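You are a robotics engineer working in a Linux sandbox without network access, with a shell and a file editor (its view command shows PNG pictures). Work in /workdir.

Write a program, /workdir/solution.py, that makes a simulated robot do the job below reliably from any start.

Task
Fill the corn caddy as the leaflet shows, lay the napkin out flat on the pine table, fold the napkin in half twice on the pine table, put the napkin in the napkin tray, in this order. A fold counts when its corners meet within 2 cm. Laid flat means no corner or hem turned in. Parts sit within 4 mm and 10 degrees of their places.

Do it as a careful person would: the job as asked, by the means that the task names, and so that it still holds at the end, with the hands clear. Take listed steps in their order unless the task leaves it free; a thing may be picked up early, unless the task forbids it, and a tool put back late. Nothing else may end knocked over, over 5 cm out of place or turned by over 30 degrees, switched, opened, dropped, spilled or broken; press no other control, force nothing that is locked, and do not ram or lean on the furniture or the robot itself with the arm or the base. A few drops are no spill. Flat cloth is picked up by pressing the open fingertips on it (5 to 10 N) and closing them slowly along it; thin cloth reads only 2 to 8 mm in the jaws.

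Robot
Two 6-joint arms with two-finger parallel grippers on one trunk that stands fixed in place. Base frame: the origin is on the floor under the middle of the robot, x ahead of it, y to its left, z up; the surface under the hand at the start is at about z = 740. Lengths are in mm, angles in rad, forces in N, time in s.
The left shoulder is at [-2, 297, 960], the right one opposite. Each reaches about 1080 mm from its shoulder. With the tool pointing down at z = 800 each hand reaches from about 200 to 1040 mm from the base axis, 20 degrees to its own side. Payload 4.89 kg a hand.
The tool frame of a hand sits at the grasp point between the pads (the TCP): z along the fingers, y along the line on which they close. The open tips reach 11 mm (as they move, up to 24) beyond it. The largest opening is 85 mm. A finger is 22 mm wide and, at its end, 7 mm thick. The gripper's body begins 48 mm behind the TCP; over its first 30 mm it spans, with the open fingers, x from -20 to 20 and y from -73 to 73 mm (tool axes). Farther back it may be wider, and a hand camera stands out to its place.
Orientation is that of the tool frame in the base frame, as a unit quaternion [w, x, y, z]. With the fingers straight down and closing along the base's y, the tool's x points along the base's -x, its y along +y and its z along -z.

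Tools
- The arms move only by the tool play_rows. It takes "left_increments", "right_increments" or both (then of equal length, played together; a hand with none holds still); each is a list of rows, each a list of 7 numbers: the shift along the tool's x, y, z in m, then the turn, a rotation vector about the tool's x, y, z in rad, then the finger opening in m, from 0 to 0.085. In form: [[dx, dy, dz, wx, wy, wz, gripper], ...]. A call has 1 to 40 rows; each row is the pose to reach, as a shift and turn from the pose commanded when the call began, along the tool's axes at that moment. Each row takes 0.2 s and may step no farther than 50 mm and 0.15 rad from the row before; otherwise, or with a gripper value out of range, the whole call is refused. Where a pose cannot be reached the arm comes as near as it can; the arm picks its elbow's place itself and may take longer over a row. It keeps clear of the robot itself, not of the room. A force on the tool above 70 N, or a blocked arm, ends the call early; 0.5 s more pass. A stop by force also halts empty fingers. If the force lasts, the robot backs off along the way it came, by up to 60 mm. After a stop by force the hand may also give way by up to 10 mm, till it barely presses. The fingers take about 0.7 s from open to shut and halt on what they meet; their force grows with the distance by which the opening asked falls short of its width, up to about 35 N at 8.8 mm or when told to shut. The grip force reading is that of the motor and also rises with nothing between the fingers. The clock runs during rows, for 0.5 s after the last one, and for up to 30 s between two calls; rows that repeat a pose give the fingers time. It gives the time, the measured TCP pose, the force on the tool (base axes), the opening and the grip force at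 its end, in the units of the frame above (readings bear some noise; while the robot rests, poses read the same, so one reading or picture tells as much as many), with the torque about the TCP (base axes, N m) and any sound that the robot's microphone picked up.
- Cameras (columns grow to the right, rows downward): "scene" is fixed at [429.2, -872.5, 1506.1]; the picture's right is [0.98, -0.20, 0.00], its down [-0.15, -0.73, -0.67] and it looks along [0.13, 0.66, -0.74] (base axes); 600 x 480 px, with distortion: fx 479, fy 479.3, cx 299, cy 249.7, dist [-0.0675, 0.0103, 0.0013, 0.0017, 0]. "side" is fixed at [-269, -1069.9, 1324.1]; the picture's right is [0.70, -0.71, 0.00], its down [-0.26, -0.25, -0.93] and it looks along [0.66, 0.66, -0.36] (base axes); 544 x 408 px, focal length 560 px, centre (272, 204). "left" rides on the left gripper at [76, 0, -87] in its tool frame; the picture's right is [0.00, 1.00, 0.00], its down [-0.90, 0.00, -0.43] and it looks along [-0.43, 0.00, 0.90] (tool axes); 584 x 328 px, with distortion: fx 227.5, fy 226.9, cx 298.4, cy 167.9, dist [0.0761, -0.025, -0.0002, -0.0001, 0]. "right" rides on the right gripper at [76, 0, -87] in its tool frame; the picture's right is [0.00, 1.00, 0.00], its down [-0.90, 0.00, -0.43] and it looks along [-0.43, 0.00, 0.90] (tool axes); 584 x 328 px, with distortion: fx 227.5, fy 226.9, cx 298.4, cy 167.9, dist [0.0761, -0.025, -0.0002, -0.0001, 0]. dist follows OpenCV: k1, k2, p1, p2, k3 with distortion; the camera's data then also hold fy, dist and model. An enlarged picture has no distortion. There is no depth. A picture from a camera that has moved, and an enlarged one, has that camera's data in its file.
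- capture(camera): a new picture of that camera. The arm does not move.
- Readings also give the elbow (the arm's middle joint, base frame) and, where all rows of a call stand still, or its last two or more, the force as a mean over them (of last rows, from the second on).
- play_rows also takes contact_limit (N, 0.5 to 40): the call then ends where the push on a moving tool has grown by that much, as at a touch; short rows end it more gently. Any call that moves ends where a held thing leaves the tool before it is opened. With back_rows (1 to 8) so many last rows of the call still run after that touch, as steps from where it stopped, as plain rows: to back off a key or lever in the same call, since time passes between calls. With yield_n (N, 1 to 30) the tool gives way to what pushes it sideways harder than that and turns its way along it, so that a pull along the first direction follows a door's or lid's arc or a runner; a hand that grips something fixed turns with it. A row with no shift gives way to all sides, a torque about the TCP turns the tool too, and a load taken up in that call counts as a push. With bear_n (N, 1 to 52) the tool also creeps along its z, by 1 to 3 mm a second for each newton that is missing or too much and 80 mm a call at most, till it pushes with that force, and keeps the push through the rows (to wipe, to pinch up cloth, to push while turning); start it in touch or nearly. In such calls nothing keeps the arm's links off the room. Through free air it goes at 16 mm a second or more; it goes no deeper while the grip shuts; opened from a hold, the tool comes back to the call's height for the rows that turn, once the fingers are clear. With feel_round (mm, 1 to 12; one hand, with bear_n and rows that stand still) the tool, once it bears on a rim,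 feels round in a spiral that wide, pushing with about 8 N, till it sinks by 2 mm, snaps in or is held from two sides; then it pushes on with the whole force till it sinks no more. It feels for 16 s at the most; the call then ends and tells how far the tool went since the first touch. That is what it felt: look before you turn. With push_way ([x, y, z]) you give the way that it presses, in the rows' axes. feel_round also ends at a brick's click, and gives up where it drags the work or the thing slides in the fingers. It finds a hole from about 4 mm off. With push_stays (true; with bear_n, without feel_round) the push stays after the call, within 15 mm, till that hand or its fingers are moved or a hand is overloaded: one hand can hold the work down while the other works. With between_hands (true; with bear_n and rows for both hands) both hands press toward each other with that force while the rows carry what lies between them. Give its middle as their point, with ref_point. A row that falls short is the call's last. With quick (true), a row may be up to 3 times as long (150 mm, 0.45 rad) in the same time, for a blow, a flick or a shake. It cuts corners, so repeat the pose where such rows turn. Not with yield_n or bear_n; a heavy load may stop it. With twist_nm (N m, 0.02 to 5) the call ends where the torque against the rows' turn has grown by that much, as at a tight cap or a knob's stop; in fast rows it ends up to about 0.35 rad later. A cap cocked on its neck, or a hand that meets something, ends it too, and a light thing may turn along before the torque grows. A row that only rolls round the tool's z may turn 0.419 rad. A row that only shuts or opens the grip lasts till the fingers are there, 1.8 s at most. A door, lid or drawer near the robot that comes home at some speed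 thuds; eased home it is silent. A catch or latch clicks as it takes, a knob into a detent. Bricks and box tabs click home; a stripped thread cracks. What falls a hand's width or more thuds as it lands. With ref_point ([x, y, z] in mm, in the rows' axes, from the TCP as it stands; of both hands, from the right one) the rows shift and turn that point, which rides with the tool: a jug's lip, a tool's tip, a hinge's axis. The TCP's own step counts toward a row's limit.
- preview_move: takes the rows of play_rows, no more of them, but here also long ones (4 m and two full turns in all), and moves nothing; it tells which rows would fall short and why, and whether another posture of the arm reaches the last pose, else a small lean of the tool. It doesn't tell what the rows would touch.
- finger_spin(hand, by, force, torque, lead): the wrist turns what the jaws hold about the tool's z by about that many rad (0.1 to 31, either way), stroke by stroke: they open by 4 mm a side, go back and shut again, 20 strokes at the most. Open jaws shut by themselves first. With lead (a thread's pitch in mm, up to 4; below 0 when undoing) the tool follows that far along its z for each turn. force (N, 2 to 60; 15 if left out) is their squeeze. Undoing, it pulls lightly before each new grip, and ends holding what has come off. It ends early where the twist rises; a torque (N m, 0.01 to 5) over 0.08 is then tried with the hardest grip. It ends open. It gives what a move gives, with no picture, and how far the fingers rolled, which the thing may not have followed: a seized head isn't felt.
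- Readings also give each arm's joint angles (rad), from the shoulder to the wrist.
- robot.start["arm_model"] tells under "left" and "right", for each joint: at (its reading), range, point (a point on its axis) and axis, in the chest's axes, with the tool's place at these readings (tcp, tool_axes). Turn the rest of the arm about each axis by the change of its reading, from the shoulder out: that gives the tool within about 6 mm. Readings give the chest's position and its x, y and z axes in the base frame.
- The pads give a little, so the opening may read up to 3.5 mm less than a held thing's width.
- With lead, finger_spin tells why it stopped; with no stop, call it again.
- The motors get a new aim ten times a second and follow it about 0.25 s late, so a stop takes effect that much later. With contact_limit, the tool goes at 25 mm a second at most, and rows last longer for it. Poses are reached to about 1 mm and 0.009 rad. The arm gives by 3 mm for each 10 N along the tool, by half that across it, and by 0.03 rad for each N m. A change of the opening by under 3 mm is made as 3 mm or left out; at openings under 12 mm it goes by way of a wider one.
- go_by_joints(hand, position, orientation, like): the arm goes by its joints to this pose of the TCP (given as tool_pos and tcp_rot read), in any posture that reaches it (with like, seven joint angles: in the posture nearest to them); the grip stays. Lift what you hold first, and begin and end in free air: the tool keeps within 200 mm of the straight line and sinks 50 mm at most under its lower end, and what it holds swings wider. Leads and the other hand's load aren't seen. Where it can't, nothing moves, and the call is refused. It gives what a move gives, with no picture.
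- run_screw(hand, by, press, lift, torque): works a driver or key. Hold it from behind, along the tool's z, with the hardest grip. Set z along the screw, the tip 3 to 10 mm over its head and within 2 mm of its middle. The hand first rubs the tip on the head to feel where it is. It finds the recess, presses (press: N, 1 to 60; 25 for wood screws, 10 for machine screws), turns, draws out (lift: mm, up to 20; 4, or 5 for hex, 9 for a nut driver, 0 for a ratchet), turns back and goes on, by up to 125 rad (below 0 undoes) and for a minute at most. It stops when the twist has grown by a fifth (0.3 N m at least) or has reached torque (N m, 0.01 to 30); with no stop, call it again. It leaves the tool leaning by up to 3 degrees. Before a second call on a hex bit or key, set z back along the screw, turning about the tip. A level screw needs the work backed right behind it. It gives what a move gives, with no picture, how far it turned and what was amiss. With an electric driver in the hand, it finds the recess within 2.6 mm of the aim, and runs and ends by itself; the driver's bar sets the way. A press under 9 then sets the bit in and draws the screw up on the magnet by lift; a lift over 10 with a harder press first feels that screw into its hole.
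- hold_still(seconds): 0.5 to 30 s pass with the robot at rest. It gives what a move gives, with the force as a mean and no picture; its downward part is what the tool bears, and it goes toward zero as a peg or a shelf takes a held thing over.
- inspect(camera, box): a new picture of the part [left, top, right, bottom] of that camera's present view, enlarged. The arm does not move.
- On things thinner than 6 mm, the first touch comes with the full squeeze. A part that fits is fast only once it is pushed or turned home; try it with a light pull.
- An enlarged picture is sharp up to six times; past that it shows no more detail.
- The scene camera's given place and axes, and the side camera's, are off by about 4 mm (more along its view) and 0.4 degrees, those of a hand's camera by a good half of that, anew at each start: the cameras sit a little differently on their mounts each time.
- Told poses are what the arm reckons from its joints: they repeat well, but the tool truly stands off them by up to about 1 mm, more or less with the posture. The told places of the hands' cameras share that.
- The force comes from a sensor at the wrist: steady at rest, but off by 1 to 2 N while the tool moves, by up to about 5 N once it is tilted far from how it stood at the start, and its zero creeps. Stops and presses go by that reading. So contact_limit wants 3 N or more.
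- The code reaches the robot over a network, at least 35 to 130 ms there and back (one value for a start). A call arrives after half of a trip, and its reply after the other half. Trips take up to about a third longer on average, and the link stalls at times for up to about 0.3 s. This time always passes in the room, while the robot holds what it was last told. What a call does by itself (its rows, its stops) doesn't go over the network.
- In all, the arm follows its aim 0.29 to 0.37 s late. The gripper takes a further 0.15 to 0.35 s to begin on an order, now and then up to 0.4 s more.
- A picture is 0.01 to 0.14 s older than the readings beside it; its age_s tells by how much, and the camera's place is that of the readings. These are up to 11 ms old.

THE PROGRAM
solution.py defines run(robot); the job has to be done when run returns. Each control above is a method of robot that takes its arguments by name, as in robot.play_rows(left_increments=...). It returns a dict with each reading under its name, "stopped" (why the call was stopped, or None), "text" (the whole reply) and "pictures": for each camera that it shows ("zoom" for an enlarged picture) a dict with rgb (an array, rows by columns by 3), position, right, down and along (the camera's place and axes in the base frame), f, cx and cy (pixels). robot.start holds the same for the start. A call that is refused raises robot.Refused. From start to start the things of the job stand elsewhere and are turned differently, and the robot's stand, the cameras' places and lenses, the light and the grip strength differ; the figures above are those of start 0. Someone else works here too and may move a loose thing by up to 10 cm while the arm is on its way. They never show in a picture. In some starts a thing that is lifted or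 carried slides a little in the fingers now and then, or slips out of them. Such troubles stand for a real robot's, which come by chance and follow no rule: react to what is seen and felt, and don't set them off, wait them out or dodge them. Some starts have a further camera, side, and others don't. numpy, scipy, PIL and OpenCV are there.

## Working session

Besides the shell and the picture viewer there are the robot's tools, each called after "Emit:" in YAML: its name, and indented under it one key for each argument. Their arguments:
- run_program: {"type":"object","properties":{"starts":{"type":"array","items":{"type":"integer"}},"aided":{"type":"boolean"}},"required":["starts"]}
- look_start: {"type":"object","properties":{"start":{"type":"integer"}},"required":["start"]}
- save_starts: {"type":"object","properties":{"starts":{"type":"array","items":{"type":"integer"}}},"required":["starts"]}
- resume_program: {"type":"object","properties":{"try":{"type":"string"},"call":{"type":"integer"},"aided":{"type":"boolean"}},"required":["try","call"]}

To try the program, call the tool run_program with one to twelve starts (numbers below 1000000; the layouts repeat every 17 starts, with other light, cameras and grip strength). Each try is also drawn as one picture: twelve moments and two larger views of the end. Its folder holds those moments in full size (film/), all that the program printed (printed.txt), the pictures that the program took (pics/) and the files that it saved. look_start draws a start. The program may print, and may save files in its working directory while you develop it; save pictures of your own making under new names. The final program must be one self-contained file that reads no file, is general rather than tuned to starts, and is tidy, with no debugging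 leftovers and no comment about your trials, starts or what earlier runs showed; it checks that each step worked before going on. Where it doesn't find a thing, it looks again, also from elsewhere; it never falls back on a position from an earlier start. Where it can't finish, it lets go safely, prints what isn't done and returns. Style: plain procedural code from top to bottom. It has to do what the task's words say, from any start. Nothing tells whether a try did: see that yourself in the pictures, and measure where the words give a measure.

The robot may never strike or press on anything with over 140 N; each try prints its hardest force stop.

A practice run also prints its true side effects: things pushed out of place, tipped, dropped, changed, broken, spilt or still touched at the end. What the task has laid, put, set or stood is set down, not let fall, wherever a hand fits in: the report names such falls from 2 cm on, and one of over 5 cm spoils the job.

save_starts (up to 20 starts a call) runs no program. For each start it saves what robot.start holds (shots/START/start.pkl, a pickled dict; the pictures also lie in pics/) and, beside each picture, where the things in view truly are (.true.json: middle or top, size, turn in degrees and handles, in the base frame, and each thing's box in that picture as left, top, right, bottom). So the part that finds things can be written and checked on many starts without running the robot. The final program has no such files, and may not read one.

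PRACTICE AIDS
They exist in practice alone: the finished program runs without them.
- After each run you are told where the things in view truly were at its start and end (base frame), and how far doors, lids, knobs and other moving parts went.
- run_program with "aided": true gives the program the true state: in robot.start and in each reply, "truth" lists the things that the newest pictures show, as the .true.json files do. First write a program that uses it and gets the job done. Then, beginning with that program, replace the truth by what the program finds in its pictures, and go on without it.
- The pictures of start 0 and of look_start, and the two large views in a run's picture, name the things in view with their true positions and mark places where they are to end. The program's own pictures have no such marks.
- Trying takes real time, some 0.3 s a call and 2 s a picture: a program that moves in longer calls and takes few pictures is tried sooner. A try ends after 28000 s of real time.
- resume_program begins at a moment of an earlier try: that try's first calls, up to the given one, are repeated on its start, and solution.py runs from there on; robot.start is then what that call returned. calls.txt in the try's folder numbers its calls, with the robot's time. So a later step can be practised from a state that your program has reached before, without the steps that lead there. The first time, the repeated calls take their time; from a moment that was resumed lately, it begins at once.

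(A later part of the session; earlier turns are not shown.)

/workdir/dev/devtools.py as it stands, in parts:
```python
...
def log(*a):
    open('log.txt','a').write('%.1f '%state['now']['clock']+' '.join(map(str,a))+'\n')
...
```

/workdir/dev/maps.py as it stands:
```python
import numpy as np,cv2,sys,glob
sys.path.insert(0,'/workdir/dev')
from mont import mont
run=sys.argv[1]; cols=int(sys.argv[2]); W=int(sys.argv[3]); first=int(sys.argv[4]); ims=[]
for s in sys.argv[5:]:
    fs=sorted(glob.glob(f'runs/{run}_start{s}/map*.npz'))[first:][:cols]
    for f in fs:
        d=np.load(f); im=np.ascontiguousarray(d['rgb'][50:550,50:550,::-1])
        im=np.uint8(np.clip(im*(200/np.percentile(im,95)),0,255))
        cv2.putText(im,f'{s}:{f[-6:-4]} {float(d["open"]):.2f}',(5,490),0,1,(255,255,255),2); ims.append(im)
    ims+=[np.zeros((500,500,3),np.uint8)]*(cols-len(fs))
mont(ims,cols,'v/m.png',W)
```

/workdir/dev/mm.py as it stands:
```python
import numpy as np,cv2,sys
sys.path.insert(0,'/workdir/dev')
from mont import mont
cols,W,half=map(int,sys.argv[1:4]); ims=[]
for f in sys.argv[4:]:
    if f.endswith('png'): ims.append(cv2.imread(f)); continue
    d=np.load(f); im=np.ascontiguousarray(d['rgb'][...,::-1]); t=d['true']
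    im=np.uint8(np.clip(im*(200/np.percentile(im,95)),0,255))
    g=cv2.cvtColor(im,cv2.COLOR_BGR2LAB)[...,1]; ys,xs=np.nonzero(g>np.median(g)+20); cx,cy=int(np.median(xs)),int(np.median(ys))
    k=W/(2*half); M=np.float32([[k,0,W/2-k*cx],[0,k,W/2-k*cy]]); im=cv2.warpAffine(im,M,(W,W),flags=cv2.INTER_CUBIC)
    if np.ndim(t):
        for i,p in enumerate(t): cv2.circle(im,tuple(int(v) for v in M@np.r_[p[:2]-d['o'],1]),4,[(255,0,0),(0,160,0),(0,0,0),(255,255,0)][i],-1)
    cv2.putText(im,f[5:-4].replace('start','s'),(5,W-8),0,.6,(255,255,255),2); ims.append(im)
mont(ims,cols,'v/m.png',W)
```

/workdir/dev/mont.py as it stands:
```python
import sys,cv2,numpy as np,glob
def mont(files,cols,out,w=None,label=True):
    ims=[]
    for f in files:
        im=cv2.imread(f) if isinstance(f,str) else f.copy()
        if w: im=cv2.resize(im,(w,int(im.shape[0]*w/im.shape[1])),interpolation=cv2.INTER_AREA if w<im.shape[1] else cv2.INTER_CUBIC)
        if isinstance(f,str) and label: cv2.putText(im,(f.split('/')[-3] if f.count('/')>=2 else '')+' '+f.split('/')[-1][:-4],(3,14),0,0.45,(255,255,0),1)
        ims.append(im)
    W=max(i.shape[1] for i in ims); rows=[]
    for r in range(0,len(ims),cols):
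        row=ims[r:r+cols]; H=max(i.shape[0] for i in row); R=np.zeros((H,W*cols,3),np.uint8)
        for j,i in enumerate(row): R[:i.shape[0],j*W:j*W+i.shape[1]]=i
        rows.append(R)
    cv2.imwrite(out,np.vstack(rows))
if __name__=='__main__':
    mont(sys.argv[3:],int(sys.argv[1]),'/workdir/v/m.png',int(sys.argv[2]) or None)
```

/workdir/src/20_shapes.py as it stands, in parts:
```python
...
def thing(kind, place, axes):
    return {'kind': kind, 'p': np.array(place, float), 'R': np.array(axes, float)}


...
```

Emit:
run_program:
  starts: [0,2,3,6,7,8,10,11,12,13,14,16]
  aided: true

```text
start 0: the program ran to its end; ended at 143 s after 45 calls; force stops 0; side effects: none; picture: runs/026_start0/film.png
truly, at the start (base frame, mm): corn caddy middle [457.0, -394.0, 756.0], turned -80.0 degrees; salt shaker middle [637.0, -401.0, 784.0], turned -165.0 degrees; chili shaker middle [744.0, -370.0, 772.0], turned 136.0 degrees; lavender shaker middle [703.0, -433.0, 784.0], turned -21.0 degrees; butter cup middle [595.0, -543.0, 760.0], turned -45.0 degrees; butter cup lid middle [684.0, -265.0, 764.0], turned 136.0 degrees; corn holder middle [783.0, -440.0, 749.0], turned 35.0 degrees; corn holder middle [624.0, -292.0, 761.0], turned 129.0 degrees; napkin middle [598.0, -34.0, 761.0], its own corners [[598.0, -128.0, 741.0], [509.0, -51.0, 741.0], [674.0, 66.0, 742.0], [656.0, -24.0, 777.0]], 22% lying open; pine table top [748.0, -240.0, 740.0], turned 90.0 degrees; napkin tray top [516.0, 309.0, 746.0], turned -96.0 degrees; seasoning board middle [643.0, -370.0, 758.0], turned -90.0 degrees; napkin tray middle [516.0, 309.0, 755.0], turned -96.0 degrees
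truly, at the end (base frame, mm): corn caddy middle [457.0, -394.0, 756.0], turned -80.0 degrees; salt shaker middle [637.0, -401.0, 784.0], turned -165.0 degrees; chili shaker middle [744.0, -370.0, 772.0], turned 136.0 degrees; lavender shaker middle [703.0, -433.0, 784.0], turned -21.0 degrees; butter cup middle [595.0, -543.0, 760.0], turned -45.0 degrees; butter cup lid middle [684.0, -265.0, 764.0], turned 136.0 degrees; corn holder middle [783.0, -440.0, 749.0], turned 35.0 degrees; corn holder middle [624.0, -292.0, 761.0], turned 129.0 degrees; napkin middle [523.0, -70.0, 749.0], its own corners [[485.0, -179.0, 741.0], [407.0, 86.0, 742.0], [642.0, 51.0, 741.0], [682.0, -144.0, 744.0]], 54% lying open; pine table top [748.0, -240.0, 740.0], turned 90.0 degrees; napkin tray top [516.0, 309.0, 746.0], turned -96.0 degrees; napkin tray middle [516.0, 309.0, 755.0], turned -96.0 degrees

start 2: the program ran to its end; ended at 166 s after 71 calls; force stops 0; side effects: none; picture: runs/026_start2/film.png
truly, at the start (base frame, mm): corn caddy middle [462.0, -391.0, 756.0], turned -82.0 degrees; salt shaker middle [621.0, -593.0, 772.0], turned 46.0 degrees; chili shaker middle [593.0, -480.0, 784.0], turned 62.0 degrees; lavender shaker middle [707.0, -560.0, 772.0], turned 18.0 degrees; butter cup middle [605.0, -403.0, 772.0], turned 66.0 degrees; butter cup lid middle [683.0, -328.0, 764.0], turned -88.0 degrees; corn holder middle [699.0, -492.0, 761.0], turned 121.0 degrees; corn holder middle [553.0, -552.0, 749.0], turned -88.0 degrees; napkin middle [646.0, -129.0, 761.0], its own corners [[636.0, -254.0, 741.0], [584.0, -163.0, 741.0], [700.0, -27.0, 742.0], [650.0, -105.0, 784.0]], 22% lying open; pine table top [748.0, -290.0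, 740.0], turned 90.0 degrees; napkin tray top [514.0, 229.0, 746.0], turned -94.0 degrees; seasoning board middle [643.0, -420.0, 758.0], turned -90.0 degrees; napkin tray middle [514.0, 229.0, 755.0], turned -94.0 degrees
truly, at the end (base frame, mm): corn caddy middle [462.0, -391.0, 756.0], turned -82.0 degrees; salt shaker middle [621.0, -593.0, 772.0], turned 46.0 degrees; chili shaker middle [593.0, -480.0, 784.0], turned 62.0 degrees; lavender shaker middle [707.0, -560.0, 772.0], turned 18.0 degrees; butter cup middle [605.0, -403.0, 772.0], turned 66.0 degrees; butter cup lid middle [683.0, -328.0, 764.0], turned -88.0 degrees; corn holder middle [699.0, -492.0, 761.0], turned 121.0 degrees; corn holder middle [553.0, -552.0, 749.0], turned -88.0 degrees; napkin middle [532.0, 207.0, 755.0], its own corners [[637.0, 208.0, 787.0], [624.0, 195.0, 788.0], [626.0, 274.0, 750.0], [585.0, 315.0, 747.0]], 27% lying open; pine table top [748.0, -290.0, 740.0], turned 90.0 degrees; napkin tray top [514.0, 229.0, 746.0], turned -94.0 degrees; seasoning board middle [643.0, -420.0, 758.0], turned -90.0 degrees; napkin tray middle [514.0, 229.0, 755.0], turned -94.0 degrees; caddy leaflet middle [962.0, -330.0, 873.0], turned -75.0 degrees

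start 3: the program ran to its end; ended at 137 s after 56 calls; force stops 0; side effects: none; picture: runs/026_start3/film.png
truly, at the start (base frame, mm): corn caddy middle [456.0, -397.0, 756.0], turned -91.0 degrees; salt shaker middle [674.0, -576.0, 757.0], turned 177.0 degrees; chili shaker middle [750.0, -474.0, 772.0], turned -11.0 degrees; lavender shaker middle [596.0, -561.0, 772.0], turned 15.0 degrees; butter cup middle [702.0, -383.0, 772.0], turned 4.0 degrees; butter cup lid middle [598.0, -371.0, 764.0], turned -93.0 degrees; corn holder middle [666.0, -323.0, 761.0], turned 38.0 degrees; corn holder middle [633.0, -320.0, 761.0], turned -23.0 degrees; napkin middle [586.0, -90.0, 761.0], its own corners [[578.0, -178.0, 741.0], [508.0, -97.0, 741.0], [652.0, 10.0, 741.0], [605.0, -73.0, 793.0]], 22% lying open; pine table top [748.0, -290.0, 740.0], turned 90.0 degrees; napkin tray top [521.0, 263.0, 746.0], turned -92.0 degrees; napkin tray middle [521.0, 263.0, 755.0], turned -92.0 degrees; seasoning board middle [632.0, -408.0, 758.0], turned -93.0 degrees
truly, at the end (base frame, mm): corn caddy middle [456.0, -397.0, 756.0], turned -91.0 degrees; salt shaker middle [674.0, -576.0, 757.0], turned 177.0 degrees; chili shaker middle [750.0, -474.0, 772.0], turned -11.0 degrees; lavender shaker middle [596.0, -561.0, 772.0], turned 15.0 degrees; butter cup middle [702.0, -383.0, 772.0], turned 4.0 degrees; butter cup lid middle [598.0, -371.0, 764.0], turned -93.0 degrees; corn holder middle [666.0, -323.0, 761.0], turned 38.0 degrees; corn holder middle [633.0, -320.0, 761.0], turned -23.0 degrees; napkin middle [507.0, -89.0, 749.0], its own corners [[617.0, -77.0, 758.0], [586.0, -178.0, 741.0], [572.0, 33.0, 742.0], [574.0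, 21.0, 742.0]], 34% lying open; pine table top [748.0, -290.0, 740.0], turned 90.0 degrees; napkin tray top [521.0, 263.0, 746.0], turned -92.0 degrees; napkin tray middle [521.0, 263.0, 755.0], turned -92.0 degrees

start 6: the program ran to its end; ended at 190 s after 70 calls; force stops 0; side effects: none; picture: runs/026_start6/film.png
truly, at the start (base frame, mm): corn caddy middle [451.0, -397.0, 756.0], turned -90.0 degrees; salt shaker middle [656.0, -258.0, 784.0], turned -19.0 degrees; chili shaker middle [723.0, -317.0, 772.0], turned 26.0 degrees; lavender shaker middle [750.0, -404.0, 772.0], turned -144.0 degrees; butter cup middle [662.0, -544.0, 760.0], turned 94.0 degrees; butter cup lid middle [593.0, -319.0, 764.0], turned -93.0 degrees; corn holder middle [586.0, -385.0, 761.0], turned 107.0 degrees; corn holder middle [671.0, -318.0, 761.0], turned -155.0 degrees; napkin middle [597.0, -68.0, 762.0], its own corners [[567.0, -167.0, 741.0], [513.0, -74.0, 741.0], [678.0, -2.0, 745.0], [604.0, -77.0, 802.0]], 22% lying open; pine table top [748.0, -240.0, 740.0], turned 90.0 degrees; napkin tray top [507.0, 288.0, 746.0], turned -81.0 degrees; seasoning board middle [628.0, -357.0, 758.0], turned -93.0 degrees; napkin tray middle [507.0, 288.0, 755.0], turned -81.0 degrees
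truly, at the end (base frame, mm): corn caddy middle [451.0, -397.0, 756.0], turned -90.0 degrees; salt shaker middle [656.0, -258.0, 784.0], turned -19.0 degrees; chili shaker middle [723.0, -317.0, 772.0], turned 26.0 degrees; lavender shaker middle [750.0, -404.0, 772.0], turned -144.0 degrees; butter cup middle [662.0, -544.0, 760.0], turned 94.0 degrees; butter cup lid middle [593.0, -319.0, 764.0], turned -93.0 degrees; corn holder middle [586.0, -385.0, 761.0], turned 107.0 degrees; corn holder middle [671.0, -318.0, 761.0], turned -155.0 degrees; napkin middle [475.0, -40.0, 747.0], its own corners [[437.0, 121.0, 749.0], [553.0, 124.0, 741.0], [590.0, -190.0, 741.0], [420.0, -217.0, 749.0]], 51% lying open; pine table top [748.0, -240.0, 740.0], turned 90.0 degrees; napkin tray top [507.0, 288.0, 746.0], turned -81.0 degrees; napkin tray middle [507.0, 288.0, 755.0], turned -81.0 degrees

start 7: the program ran to its end; ended at 186 s after 76 calls; force stops 0; side effects: none; picture: runs/026_start7/film.png
truly, at the start (base frame, mm): corn caddy middle [497.0, -351.0, 756.0], turned -95.0 degrees; salt shaker middle [735.0, -291.0, 784.0], turned -165.0 degrees; chili shaker middle [582.0, -479.0, 757.0], turned -91.0 degrees; lavender shaker middle [813.0, -413.0, 772.0], turned -62.0 degrees; butter cup middle [657.0, -406.0, 772.0], turned -90.0 degrees; butter cup lid middle [657.0, -334.0, 764.0], turned -90.0 degrees; corn holder middle [685.0, -537.0, 749.0], turned 82.0 degrees; corn holder middle [787.0, -295.0, 749.0], turned -23.0 degrees; napkin middle [669.0, -66.0, 761.0], its own corners [[677.0, -168.0, 741.0], [585.0, -100.0, 741.0], [731.0, 40.0, 741.0], [752.0, -67.0, 747.0]], 23% lying open; pine table top [798.0, -240.0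, 740.0], turned 90.0 degrees; napkin tray top [552.0, 272.0, 746.0], turned -95.0 degrees; napkin tray middle [552.0, 272.0, 755.0], turned -95.0 degrees; seasoning board middle [693.0, -370.0, 758.0], turned -90.0 degrees
truly, at the end (base frame, mm): corn caddy middle [497.0, -351.0, 756.0], turned -95.0 degrees; salt shaker middle [735.0, -291.0, 784.0], turned -165.0 degrees; chili shaker middle [582.0, -479.0, 757.0], turned -91.0 degrees; lavender shaker middle [813.0, -413.0, 772.0], turned -62.0 degrees; butter cup middle [657.0, -406.0, 772.0], turned -90.0 degrees; butter cup lid middle [657.0, -334.0, 764.0], turned -90.0 degrees; corn holder middle [685.0, -537.0, 749.0], turned 82.0 degrees; corn holder middle [787.0, -295.0, 749.0], turned -23.0 degrees; napkin middle [550.0, -48.0, 746.0], its own corners [[614.0, 57.0, 741.0], [622.0, 47.0, 742.0], [672.0, -22.0, 741.0], [667.0, -21.0, 741.0]], 29% lying open; pine table top [798.0, -240.0, 740.0], turned 90.0 degrees; napkin tray top [552.0, 272.0, 746.0], turned -95.0 degrees; napkin tray middle [552.0, 272.0, 755.0], turned -95.0 degrees

start 8: the program ran to its end; ended at 114 s after 47 calls; force stops 0; side effects: none; picture: runs/026_start8/film.png
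truly, at the start (base frame, mm): corn caddy middle [472.0, -400.0, 756.0], turned -92.0 degrees; salt shaker middle [608.0, -372.0, 784.0], turned -64.0 degrees; chili shaker middle [602.0, -594.0, 757.0], turned -179.0 degrees; lavender shaker middle [754.0, -399.0, 772.0], turned 116.0 degrees; butter cup middle [607.0, -456.0, 772.0], turned -90.0 degrees; butter cup lid middle [719.0, -579.0, 752.0], turned 63.0 degrees; corn holder middle [667.0, -368.0, 761.0], turned 153.0 degrees; corn holder middle [744.0, -470.0, 749.0], turned 127.0 degrees; napkin middle [567.0, -50.0, 760.0], its own corners [[557.0, -134.0, 741.0], [492.0, -54.0, 741.0], [646.0, 49.0, 742.0], [585.0, -38.0, 793.0]], 23% lying open; pine table top [748.0, -290.0, 740.0], turned 90.0 degrees; napkin tray top [535.0, 238.0, 746.0], turned -67.0 degrees; seasoning board middle [643.0, -420.0, 758.0], turned -90.0 degrees; napkin tray middle [535.0, 238.0, 755.0], turned -67.0 degrees
truly, at the end (base frame, mm): corn caddy middle [472.0, -400.0, 756.0], turned -92.0 degrees; salt shaker middle [608.0, -372.0, 784.0], turned -64.0 degrees; chili shaker middle [602.0, -594.0, 757.0], turned -179.0 degrees; lavender shaker middle [754.0, -399.0, 772.0], turned 116.0 degrees; butter cup middle [607.0, -456.0, 772.0], turned -90.0 degrees; butter cup lid middle [719.0, -579.0, 752.0], turned 63.0 degrees; corn holder middle [667.0, -368.0, 761.0], turned 153.0 degrees; corn holder middle [744.0, -470.0, 749.0], turned 127.0 degrees; napkin middle [500.0, -106.0, 745.0], its own corners [[632.0, -112.0, 756.0], [575.0, -115.0, 741.0], [561.0, 10.0, 741.0], [565.0, -1.0, 742.0]], 31% lying open; pine table top [748.0, -290.0, 740.0], turned 90.0 degrees; napkin tray top [535.0, 238.0, 746.0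], turned -67.0 degrees; napkin tray middle [535.0, 238.0, 755.0], turned -67.0 degrees

start 10: the program ran to its end; ended at 149 s after 63 calls; force stops 0; side effects: none; picture: runs/026_start10/film.png
truly, at the start (base frame, mm): corn caddy middle [369.0, -424.0, 756.0], turned -89.0 degrees; salt shaker middle [605.0, -366.0, 784.0], turned 150.0 degrees; chili shaker middle [678.0, -463.0, 772.0], turned -117.0 degrees; lavender shaker middle [599.0, -581.0, 757.0], turned 6.0 degrees; butter cup middle [552.0, -458.0, 772.0], turned 149.0 degrees; butter cup lid middle [502.0, -385.0, 764.0], turned -84.0 degrees; corn holder middle [462.0, -602.0, 749.0], turned 146.0 degrees; corn holder middle [563.0, -562.0, 749.0], turned 127.0 degrees; napkin middle [580.0, -84.0, 763.0], its own corners [[577.0, -181.0, 741.0], [503.0, -107.0, 741.0], [643.0, 3.0, 741.0], [589.0, -79.0, 803.0]], 22% lying open; pine table top [648.0, -290.0, 740.0], turned 90.0 degrees; napkin tray top [435.0, 234.0, 746.0], turned -71.0 degrees; seasoning board middle [542.0, -417.0, 758.0], turned -84.0 degrees; napkin tray middle [435.0, 234.0, 755.0], turned -71.0 degrees
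truly, at the end (base frame, mm): corn caddy middle [369.0, -424.0, 756.0], turned -89.0 degrees; salt shaker middle [605.0, -366.0, 784.0], turned 150.0 degrees; chili shaker middle [678.0, -463.0, 772.0], turned -117.0 degrees; lavender shaker middle [599.0, -581.0, 757.0], turned 6.0 degrees; butter cup middle [552.0, -458.0, 772.0], turned 149.0 degrees; butter cup lid middle [502.0, -385.0, 764.0], turned -84.0 degrees; corn holder middle [462.0, -602.0, 749.0], turned 146.0 degrees; corn holder middle [563.0, -562.0, 749.0], turned 127.0 degrees; napkin middle [435.0, 237.0, 750.0], its own corners [[469.0, 356.0, 751.0], [474.0, 349.0, 750.0], [479.0, 347.0, 749.0], [451.0, 347.0, 751.0]], 26% lying open; pine table top [648.0, -290.0, 740.0], turned 90.0 degrees; napkin tray top [435.0, 234.0, 746.0], turned -71.0 degrees; seasoning board middle [542.0, -417.0, 758.0], turned -84.0 degrees; napkin tray middle [435.0, 234.0, 755.0], turned -71.0 degrees; caddy leaflet middle [872.0, -315.0, 873.0], turned -92.0 degrees

start 11: the program ran to its end; ended at 172 s after 64 calls; force stops 1, the hardest at 70 N; side effects: none; picture: runs/026_start11/film.png
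truly, at the start (base frame, mm): corn caddy middle [318.0, -331.0, 756.0], turned -94.0 degrees; salt shaker middle [531.0, -254.0, 784.0], turned -120.0 degrees; chili shaker middle [612.0, -430.0, 757.0], turned 89.0 degrees; lavender shaker middle [621.0, -239.0, 772.0], turned -121.0 degrees; butter cup middle [464.0, -509.0, 760.0], turned 149.0 degrees; butter cup lid middle [447.0, -366.0, 764.0], turned -73.0 degrees; corn holder middle [664.0, -298.0, 749.0], turned 21.0 degrees; corn holder middle [520.0, -413.0, 761.0], turned -135.0 degrees; napkin middle [439.0, 38.0, 761.0], its own corners [[450.0, -60.0, 741.0], [362.0, 9.0, 741.0], [498.0, 124.0, 741.0], [488.0, 30.0, 796.0]], 24% lying open; pine table top [598.0, -190.0, 740.0], turned 90.0 degrees; napkin tray top [349.0, 335.0, 746.0], turned -83.0 degrees; seasoning board middle [491.0, -327.0, 758.0], turned -92.0 degrees; caddy leaflet middle [808.0, -222.0, 873.0], turned -86.0 degrees; blue t-shirt middle [588.0, -816.0, 768.0], its own corners (two of the hem, then the upper outer ends) [[525.0, -798.0, 742.0], [554.0, -885.0, 742.0], [584.0, -912.0, 741.0], [544.0, -733.0, 741.0]], the middle of its top edge [688.0, -837.0, 742.0], 20% lying open
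truly, at the end (base frame, mm): corn caddy middle [318.0, -331.0, 756.0], turned -94.0 degrees; salt shaker middle [531.0, -254.0, 784.0], turned -120.0 degrees; chili shaker middle [612.0, -430.0, 757.0], turned 89.0 degrees; lavender shaker middle [621.0, -239.0, 772.0], turned -121.0 degrees; butter cup middle [464.0, -509.0, 760.0], turned 149.0 degrees; butter cup lid middle [447.0, -366.0, 764.0], turned -73.0 degrees; corn holder middle [664.0, -298.0, 749.0], turned 21.0 degrees; corn holder middle [520.0, -413.0, 761.0], turned -135.0 degrees; napkin middle [376.0, -14.0, 742.0], its own corners [[266.0, -200.0, 742.0], [233.0, 155.0, 741.0], [531.0, 177.0, 741.0], [558.0, -176.0, 741.0]], 90% lying open; pine table top [598.0, -190.0, 740.0], turned 90.0 degrees; napkin tray top [349.0, 335.0, 746.0], turned -83.0 degrees; napkin tray middle [349.0, 335.0, 755.0], turned -83.0 degrees

start 12: the program ran to its end; ended at 199 s after 71 calls; force stops 1, the hardest at 70 N; side effects: none; picture: runs/026_start12/film.png
truly, at the start (base frame, mm): corn caddy middle [443.0, -436.0, 756.0], turned -91.0 degrees; salt shaker middle [755.0, -520.0, 772.0], turned -110.0 degrees; chili shaker middle [747.0, -326.0, 772.0], turned -155.0 degrees; lavender shaker middle [649.0, -314.0, 784.0], turned 10.0 degrees; butter cup middle [673.0, -515.0, 772.0], turned 60.0 degrees; butter cup lid middle [759.0, -394.0, 752.0], turned -75.0 degrees; corn holder middle [549.0, -490.0, 749.0], turned -2.0 degrees; corn holder middle [703.0, -448.0, 761.0], turned 104.0 degrees; napkin middle [639.0, -51.0, 761.0], its own corners [[621.0, -141.0, 741.0], [557.0, -45.0, 741.0], [719.0, 14.0, 741.0], [663.0, -45.0, 782.0]], 22% lying open; pine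 table top [748.0, -290.0, 740.0], turned 90.0 degrees; napkin tray top [537.0, 252.0, 746.0], turned -90.0 degrees; seasoning board middle [643.0, -420.0, 758.0], turned -90.0 degrees; napkin tray middle [537.0, 252.0, 755.0], turned -90.0 degrees
truly, at the end (base frame, mm): corn caddy middle [443.0, -436.0, 756.0], turned -91.0 degrees; salt shaker middle [755.0, -520.0, 772.0], turned -110.0 degrees; chili shaker middle [747.0, -326.0, 772.0], turned -155.0 degrees; lavender shaker middle [649.0, -314.0, 784.0], turned 10.0 degrees; butter cup middle [673.0, -515.0, 772.0], turned 60.0 degrees; butter cup lid middle [759.0, -394.0, 752.0], turned -75.0 degrees; corn holder middle [549.0, -490.0, 749.0], turned -2.0 degrees; corn holder middle [703.0, -448.0, 761.0], turned 104.0 degrees; napkin middle [655.0, -98.0, 748.0], its own corners [[478.0, -242.0, 743.0], [573.0, 50.0, 750.0], [740.0, 63.0, 741.0], [778.0, -236.0, 756.0]], 59% lying open; pine table top [748.0, -290.0, 740.0], turned 90.0 degrees; napkin tray top [537.0, 252.0, 746.0], turned -90.0 degrees; napkin tray middle [537.0, 252.0, 755.0], turned -90.0 degrees

start 13: the program ran to its end; ended at 134 s after 55 calls; force stops 0; side effects: none; picture: runs/026_start13/film.png
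truly, at the start (base frame, mm): corn caddy middle [356.0, -407.0, 756.0], turned -84.0 degrees; salt shaker middle [560.0, -371.0, 784.0], turned -120.0 degrees; chili shaker middle [591.0, -501.0, 784.0], turned 148.0 degrees; lavender shaker middle [504.0, -457.0, 784.0], turned 128.0 degrees; butter cup middle [673.0, -355.0, 760.0], turned 153.0 degrees; butter cup lid middle [656.0, -441.0, 752.0], turned -14.0 degrees; corn holder middle [547.0, -555.0, 749.0], turned 71.0 degrees; corn holder middle [485.0, -355.0, 761.0], turned -56.0 degrees; napkin middle [518.0, -53.0, 762.0], its own corners [[496.0, -134.0, 741.0], [435.0, -51.0, 741.0], [605.0, 16.0, 741.0], [528.0, -65.0, 801.0]], 22% lying open; pine table top [648.0, -290.0, 740.0], turned 90.0 degrees; napkin tray top [436.0, 259.0, 746.0], turned -90.0 degrees; seasoning board middle [527.0, -409.0, 758.0], turned -91.0 degrees; napkin tray middle [436.0, 259.0, 755.0], turned -90.0 degrees
truly, at the end (base frame, mm): corn caddy middle [356.0, -407.0, 756.0], turned -84.0 degrees; salt shaker middle [560.0, -371.0, 784.0], turned -120.0 degrees; chili shaker middle [591.0, -501.0, 784.0], turned 148.0 degrees; lavender shaker middle [504.0, -457.0, 784.0], turned 128.0 degrees; butter cup middle [673.0, -355.0, 760.0], turned 153.0 degrees; butter cup lid middle [656.0, -441.0, 752.0], turned -14.0 degrees; corn holder middle [547.0, -555.0, 749.0], turned 71.0 degrees; corn holder middle [485.0, -355.0, 761.0], turned -56.0 degrees; napkin middle [401.0, -72.0, 747.0], its own corners [[523.0, -63.0, 741.0], [519.0, -47.0, 741.0], [483.0, 17.0, 742.0], [459.0, 34.0, 742.0]], 30% lying open; pine table top [648.0, -290.0, 740.0], turned 90.0 degrees; napkin tray top [436.0, 259.0, 746.0],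 turned -90.0 degrees; napkin tray middle [436.0, 259.0, 755.0], turned -90.0 degrees

start 14: the program ran to its end; ended at 139 s after 58 calls; force stops 0; side effects: none; picture: runs/026_start14/film.png
truly, at the start (base frame, mm): corn caddy middle [348.0, -305.0, 756.0], turned -85.0 degrees; salt shaker middle [538.0, -462.0, 772.0], turned -68.0 degrees; chili shaker middle [674.0, -233.0, 772.0], turned 150.0 degrees; lavender shaker middle [495.0, -272.0, 784.0], turned 7.0 degrees; butter cup middle [564.0, -353.0, 772.0], turned 122.0 degrees; butter cup lid middle [678.0, -393.0, 752.0], turned 172.0 degrees; corn holder middle [597.0, -267.0, 761.0], turned -16.0 degrees; corn holder middle [460.0, -381.0, 751.0], turned 16.0 degrees; napkin middle [558.0, 48.0, 759.0], its own corners [[532.0, -73.0, 741.0], [474.0, 31.0, 741.0], [631.0, 128.0, 741.0], [570.0, 65.0, 791.0]], 23% lying open; pine table top [648.0, -190.0, 740.0], turned 90.0 degrees; napkin tray top [388.0, 362.0, 746.0], turned -88.0 degrees; seasoning board middle [551.0, -317.0, 758.0], turned -92.0 degrees; caddy leaflet middle [868.0, -239.0, 873.0], turned -90.0 degrees; napkin tray middle [388.0, 362.0, 755.0], turned -88.0 degrees
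truly, at the end (base frame, mm): corn caddy middle [348.0, -305.0, 756.0], turned -85.0 degrees; salt shaker middle [538.0, -462.0, 772.0], turned -68.0 degrees; chili shaker middle [674.0, -233.0, 772.0], turned 150.0 degrees; lavender shaker middle [495.0, -272.0, 784.0], turned 7.0 degrees; butter cup middle [564.0, -353.0, 772.0], turned 122.0 degrees; butter cup lid middle [678.0, -393.0, 752.0], turned 172.0 degrees; corn holder middle [597.0, -267.0, 761.0], turned -16.0 degrees; corn holder middle [460.0, -381.0, 751.0], turned 16.0 degrees; napkin middle [380.0, 356.0, 752.0], its own corners [[304.0, 461.0, 747.0], [304.0, 445.0, 748.0], [308.0, 444.0, 749.0], [364.0, 350.0, 746.0]], 24% lying open; pine table top [648.0, -190.0, 740.0], turned 90.0 degrees; napkin tray top [388.0, 362.0, 746.0], turned -88.0 degrees; seasoning board middle [551.0, -317.0, 758.0], turned -92.0 degrees; napkin tray middle [388.0, 362.0, 755.0], turned -88.0 degrees; caddy leaflet middle [868.0, -239.0, 873.0], turned -90.0 degrees

start 16: the program ran to its end; ended at 203 s after 83 calls; force stops 0; side effects: none; picture: runs/026_start16/film.png
truly, at the start (base frame, mm): corn caddy middle [394.0, -413.0, 756.0], turned -86.0 degrees; salt shaker middle [685.0, -452.0, 772.0], turned -47.0 degrees; chili shaker middle [535.0, -577.0, 772.0], turned -37.0 degrees; lavender shaker middle [566.0, -461.0, 784.0], turned 82.0 degrees; butter cup middle [720.0, -371.0, 760.0], turned 39.0 degrees; butter cup lid middle [535.0, -362.0, 764.0], turned 133.0 degrees; corn holder middle [627.0, -307.0, 761.0], turned -101.0 degrees; corn holder middle [610.0, -452.0, 761.0], turned -175.0 degrees; napkin middle [498.0, -70.0, 762.0], its own corners [[470.0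, -162.0, 741.0], [439.0, -85.0, 741.0], [588.0, -22.0, 742.0], [530.0, -66.0, 787.0]], 22% lying open; pine table top [698.0, -290.0, 740.0], turned 90.0 degrees; napkin tray top [442.0, 249.0, 746.0], turned -85.0 degrees; seasoning board middle [593.0, -417.0, 758.0], turned -92.0 degrees; napkin tray middle [442.0, 249.0, 755.0], turned -85.0 degrees
truly, at the end (base frame, mm): corn caddy middle [394.0, -413.0, 756.0], turned -86.0 degrees; salt shaker middle [685.0, -452.0, 772.0], turned -47.0 degrees; chili shaker middle [535.0, -577.0, 772.0], turned -37.0 degrees; lavender shaker middle [566.0, -461.0, 784.0], turned 82.0 degrees; butter cup middle [720.0, -371.0, 760.0], turned 39.0 degrees; butter cup lid middle [535.0, -362.0, 764.0], turned 133.0 degrees; corn holder middle [627.0, -307.0, 761.0], turned -101.0 degrees; corn holder middle [610.0, -452.0, 761.0], turned -175.0 degrees; napkin middle [390.0, -78.0, 740.0], its own corners [[322.0, -268.0, 746.0], [334.0, 85.0, 741.0], [539.0, 110.0, 741.0], [557.0, -243.0, 742.0]], 77% lying open; pine table top [698.0, -290.0, 740.0], turned 90.0 degrees; napkin tray top [442.0, 249.0, 746.0], turned -85.0 degrees; napkin tray middle [442.0, 249.0, 755.0], turned -85.0 degrees
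```

```bash
cd /workdir && cat > dev/sum.sh <<'EOF'
#!/bin/bash
for d in $(ls -d runs/$1_start* | sort -t t -k3 -n); do echo -n "${d##*_start}: "; grep -E "VIEW|pull|hook|FOLD|TRAY|LOST|PASS|SHORT|off|stopped" $d/log.txt | grep -v "force on the tool changed" | sed -E 's/^[0-9.]+ //; s/VIEW ([0-9]+) share ([0-9.]+) open [0-9.]+ miss ([^ ]*) box.*gaps (\[[^]]*\]).*real ([0-9]+)/\1=\2 \3 \4/; s/ (None|False)//; s/(=0\.([6-9]|[34][0-9]|5[3-9])[0-9]*|=1\.0.)( [0-9\/]+)? \[.*/\1\3/; s/^1=.*//; s/stopped play_rows stopped in row [0-9]+//; s/the held thing.*/slip/; s/PASS.*True/PW/; s/PASS.*/P/; s/LOST.*/LOST/; s/, /,/g; s/\. / /g' | cut -c1-60 | tr '\n' '|'; echo; done
EOF
chmod +x dev/sum.sh; dev/sum.sh 026; python3 dev/maps.py 026 9 210 1 0 6 11 12 16
```

```text
0: |P|2=0.37|P|3=0.43|P|4=0.49|P|5=0.43|P|6=0.56|
2: |P|2=0.35|P|3=0.60|PW|4=0.96 11/11/8/6|off [ 6 13 10 13.]|pull 1|5=1.02 9/6/6/9|off [ 7  5 11 12.]|FOLD1|6=0.52 [342,351,26,9,359,334]|FOLD2|7=0.27 [17,13,17,11,14,16]|TRAY|8=0.28 [18,58,88,126,76,133]|
3: |P| (left hand): slip|2=0.51 [163,170,298,147,307,214]|P|3=0.60|PW|4=0.84|pull 1|5=0.95 6/11/11/4|off [5 7 8 4.]|FOLD1|6=0.50 [353,348,3,8,355,346]|FOLD2|7=0.34|
6: |P|2=0.26 [223,133,95,190,316,39]|P|3=0.37|P|4=0.78|pull 1|5=0.86|PW|6=0.79|pull -1|7=0.91 29/9/9/29|off [54  5  2  6.]|PW| (right hand): slip|LOST|8=0.39|P|9=0.56|P|10=0.52 [116,172,316,338,347,366]|
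7: |P|2=0.30|P|3=0.37|P|4=0.72|P|5=0.76|pull -1|6=0.99 4/27/27/1|off [ 9  3 50  3.]|PW|7=0.77|pull -1|8=1.01 5/5/4/2|off [2 3 2 1.]|FOLD1|9=0.50 [352,353,9,6,356,349]|FOLD2|10=0.30|
8: |P|2=0.53|PW|3=0.78|pull -1|4=1.00 1/1/4/4|off [2 1 7 4.]|FOLD1|5=0.50 [358,348,5,11,359,347]|FOLD2|6=0.31|
10: |P|2=0.68|pull 1|3=0.72|PW|4=0.87|pull -1|5=1.00 3/3/6/6|off [4 2 2 6.]|FOLD1|6=0.50 [357,347,7,17,363,341]|FOLD2|7=0.25 [9,22,8,19,15,16]|TRAY|8=0.29 [9,28,5,20,14,23]|
11: |P|2=0.46|P|3=0.70|pull -1|4=0.88 1/35/42/1|off [ 5  4 75  6.]|PW|5=0.87|pull -1| (left hand): the force on the tool passed its limit at 70 N|6=0.93|PW|7=0.82|pull 1|8=0.83|PW|9=0.80|pull -1|10=0.92|
12: |P|2=0.43|P|3=0.62|P|4=0.74|pull -1|5=0.76|PW|6=0.71|pull -1| (right hand): the force on the tool passed its limit at 70 |7=0.82|PW|8=0.34|P|9=0.42|P|10=0.61|
13: |P|2=0.51 [290,150,217,180,315,237]|P|3=0.60|PW|4=0.88|pull 1|5=0.96 1/8/4/4|off [8 7 1 5.]|FOLD1|6=0.50 [357,348,5,13,359,346]|FOLD2|7=0.30|
14: |P|2=0.53|PW|3=0.81|pull -1|4=1.01 2/2/3/3|off [4 6 2 2.]|FOLD1|5=0.51 [359,353,2,9,361,351]|FOLD2|6=0.26 [1,12,2,12,2,13]|TRAY|7=0.25 [16,109,4,126,18,112]|
16: |P|2=0.65|P|3=0.73|pull -1|4=0.90|PW|5=0.77|pull -1|6=0.91|PW|7=0.76|pull -1|8=0.91|PW|9=0.77|pull -1|10=0.91|PW|11=0.76|pull -1|12=0.90|PW|13=0.77|
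```

View /workdir/v/m.png

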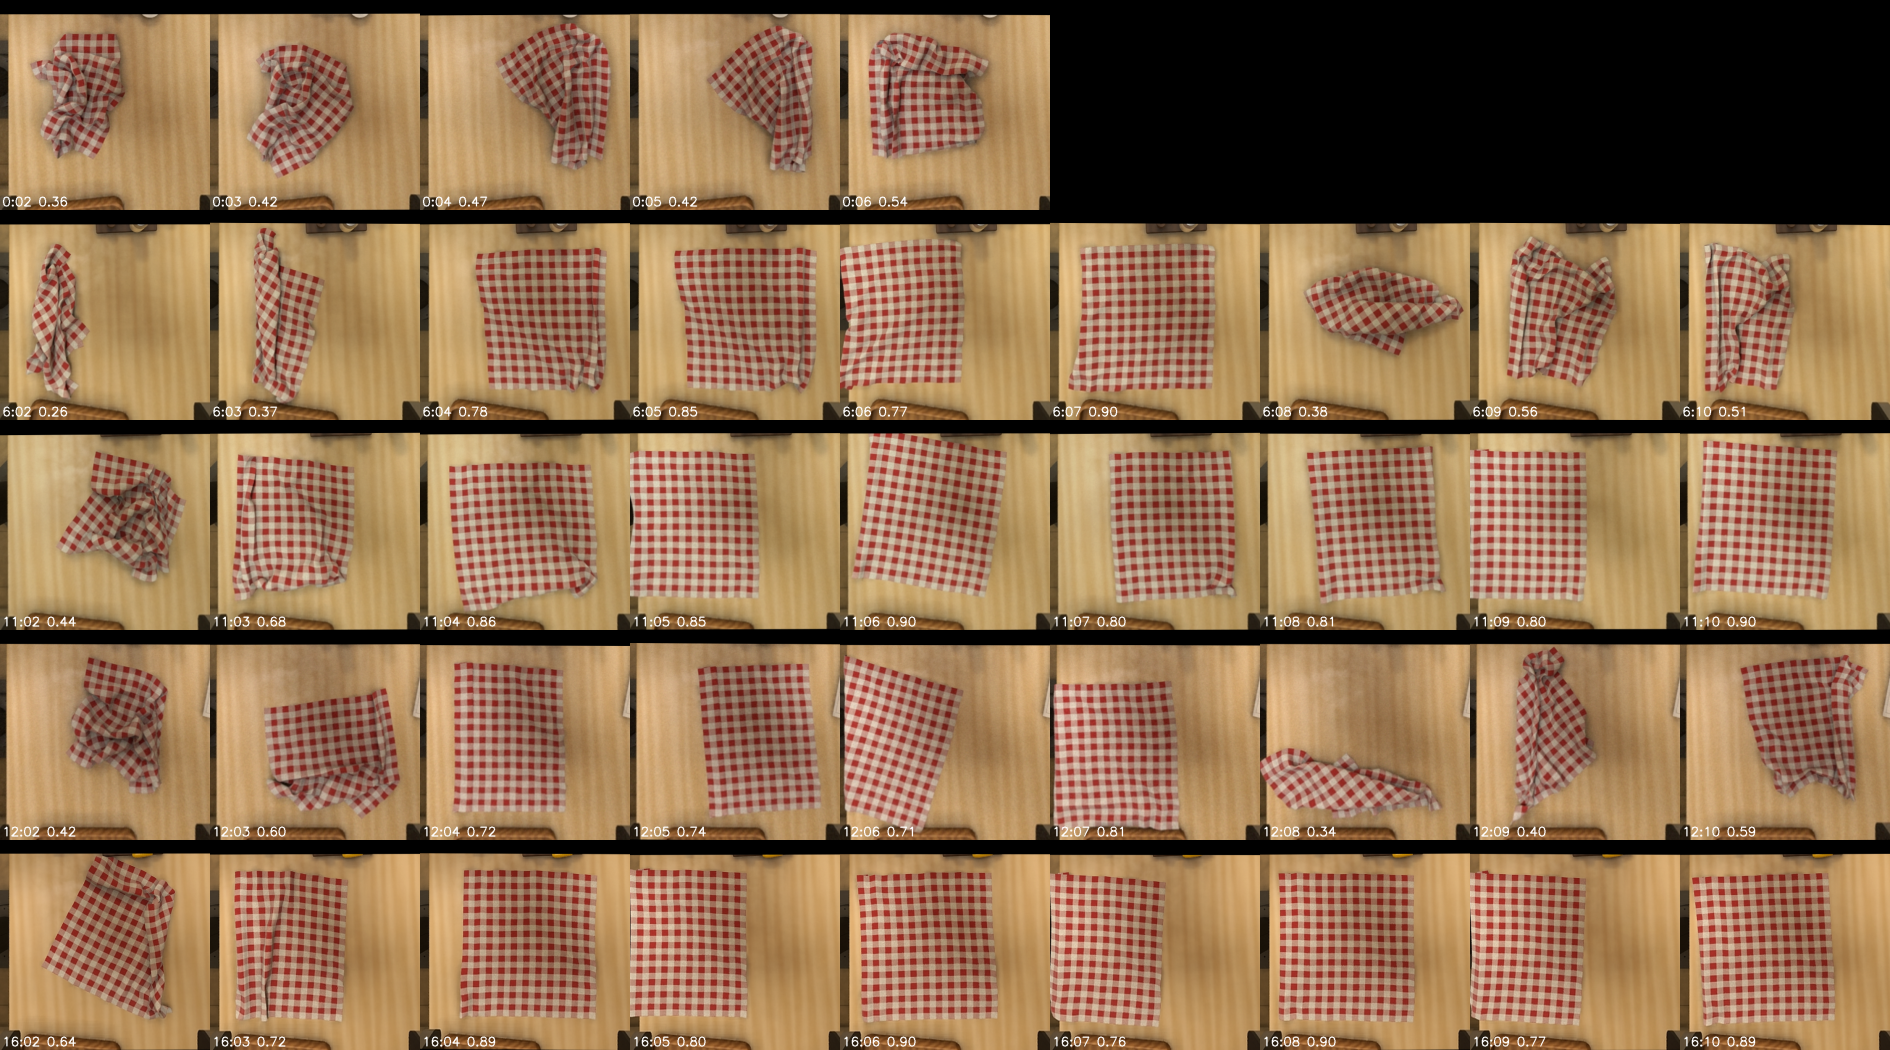

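```bash
cd /workdir && cp v/m.png v/m0.png; R=runs/026_start; python3 dev/mont.py 4 440 ${R}2/c06_h.jpg ${R}10/c06_h.jpg ${R}14/c05_h.jpg ${R}3/c06_h.jpg ${R}7/c09_h.jpg ${R}8/c05_h.jpg ${R}13/c06_h.jpg ${R}3/c05_h.jpg ${R}2/c07_t.jpg ${R}10/c07_t.jpg ${R}14/c06_t.jpg; cp v/m.png v/m1.png;  python3 dev/mm.py 5 350 140 ${R}3/map07.npz ${R}7/map10.npz ${R}8/map06.npz ${R}13/map07.npz ${R}2/map07.npz ${R}10/map07.npz ${R}14/map06.npz ${R}2/map08.npz ${R}10/map08.npz ${R}14/map07.npz; cp v/m.png v/m2.png; cp v/m0.png v/m.png; for s in 2 10 14 3 7 8 13; do echo $s $(grep -E "^[0-9.]+ (F|H|hang) " $R$s/log.txt | sed -E 's/^[0-9.]+ //; s/\[\[.*\]\] //' ); done
```

```text
2 hang [2.0, 2.0] F [42.4, 4.1] H [4.1, 4.1] hang [3.6, 4.1] F [34.0, 4.1] H [1.5, 4.1] hang [1.5, 3.6]
10 hang [1.9, 1.9] F [42.5, 1.9] H [3.1, 1.9] hang [1.9, 1.9] F [41.5, 5.3] H [4.3, 2.5] hang [3.1, 2.5]
14 hang [2.0, 2.0] F [41.9, 4.0] H [4.3, 4.0] hang [4.3, 4.0] F [41.9, 10.4] H [4.9, 10.4] hang [4.9, 9.5]
3 hang [2.0, 2.0] F [42.5, 2.0] H [2.0, 2.0] hang [2.0, 2.0]
7 hang [2.0, 2.0] F [42.4, 4.0] H [2.0, 4.0] hang [2.0, 3.6]
8 hang [2.0, 2.0] F [42.5, 4.1] H [2.0, 4.1] hang [2.0, 4.1]
13 hang [2.1, 2.1] F [42.3, 3.8] H [3.5, 3.5] hang [2.1, 3.5]
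```

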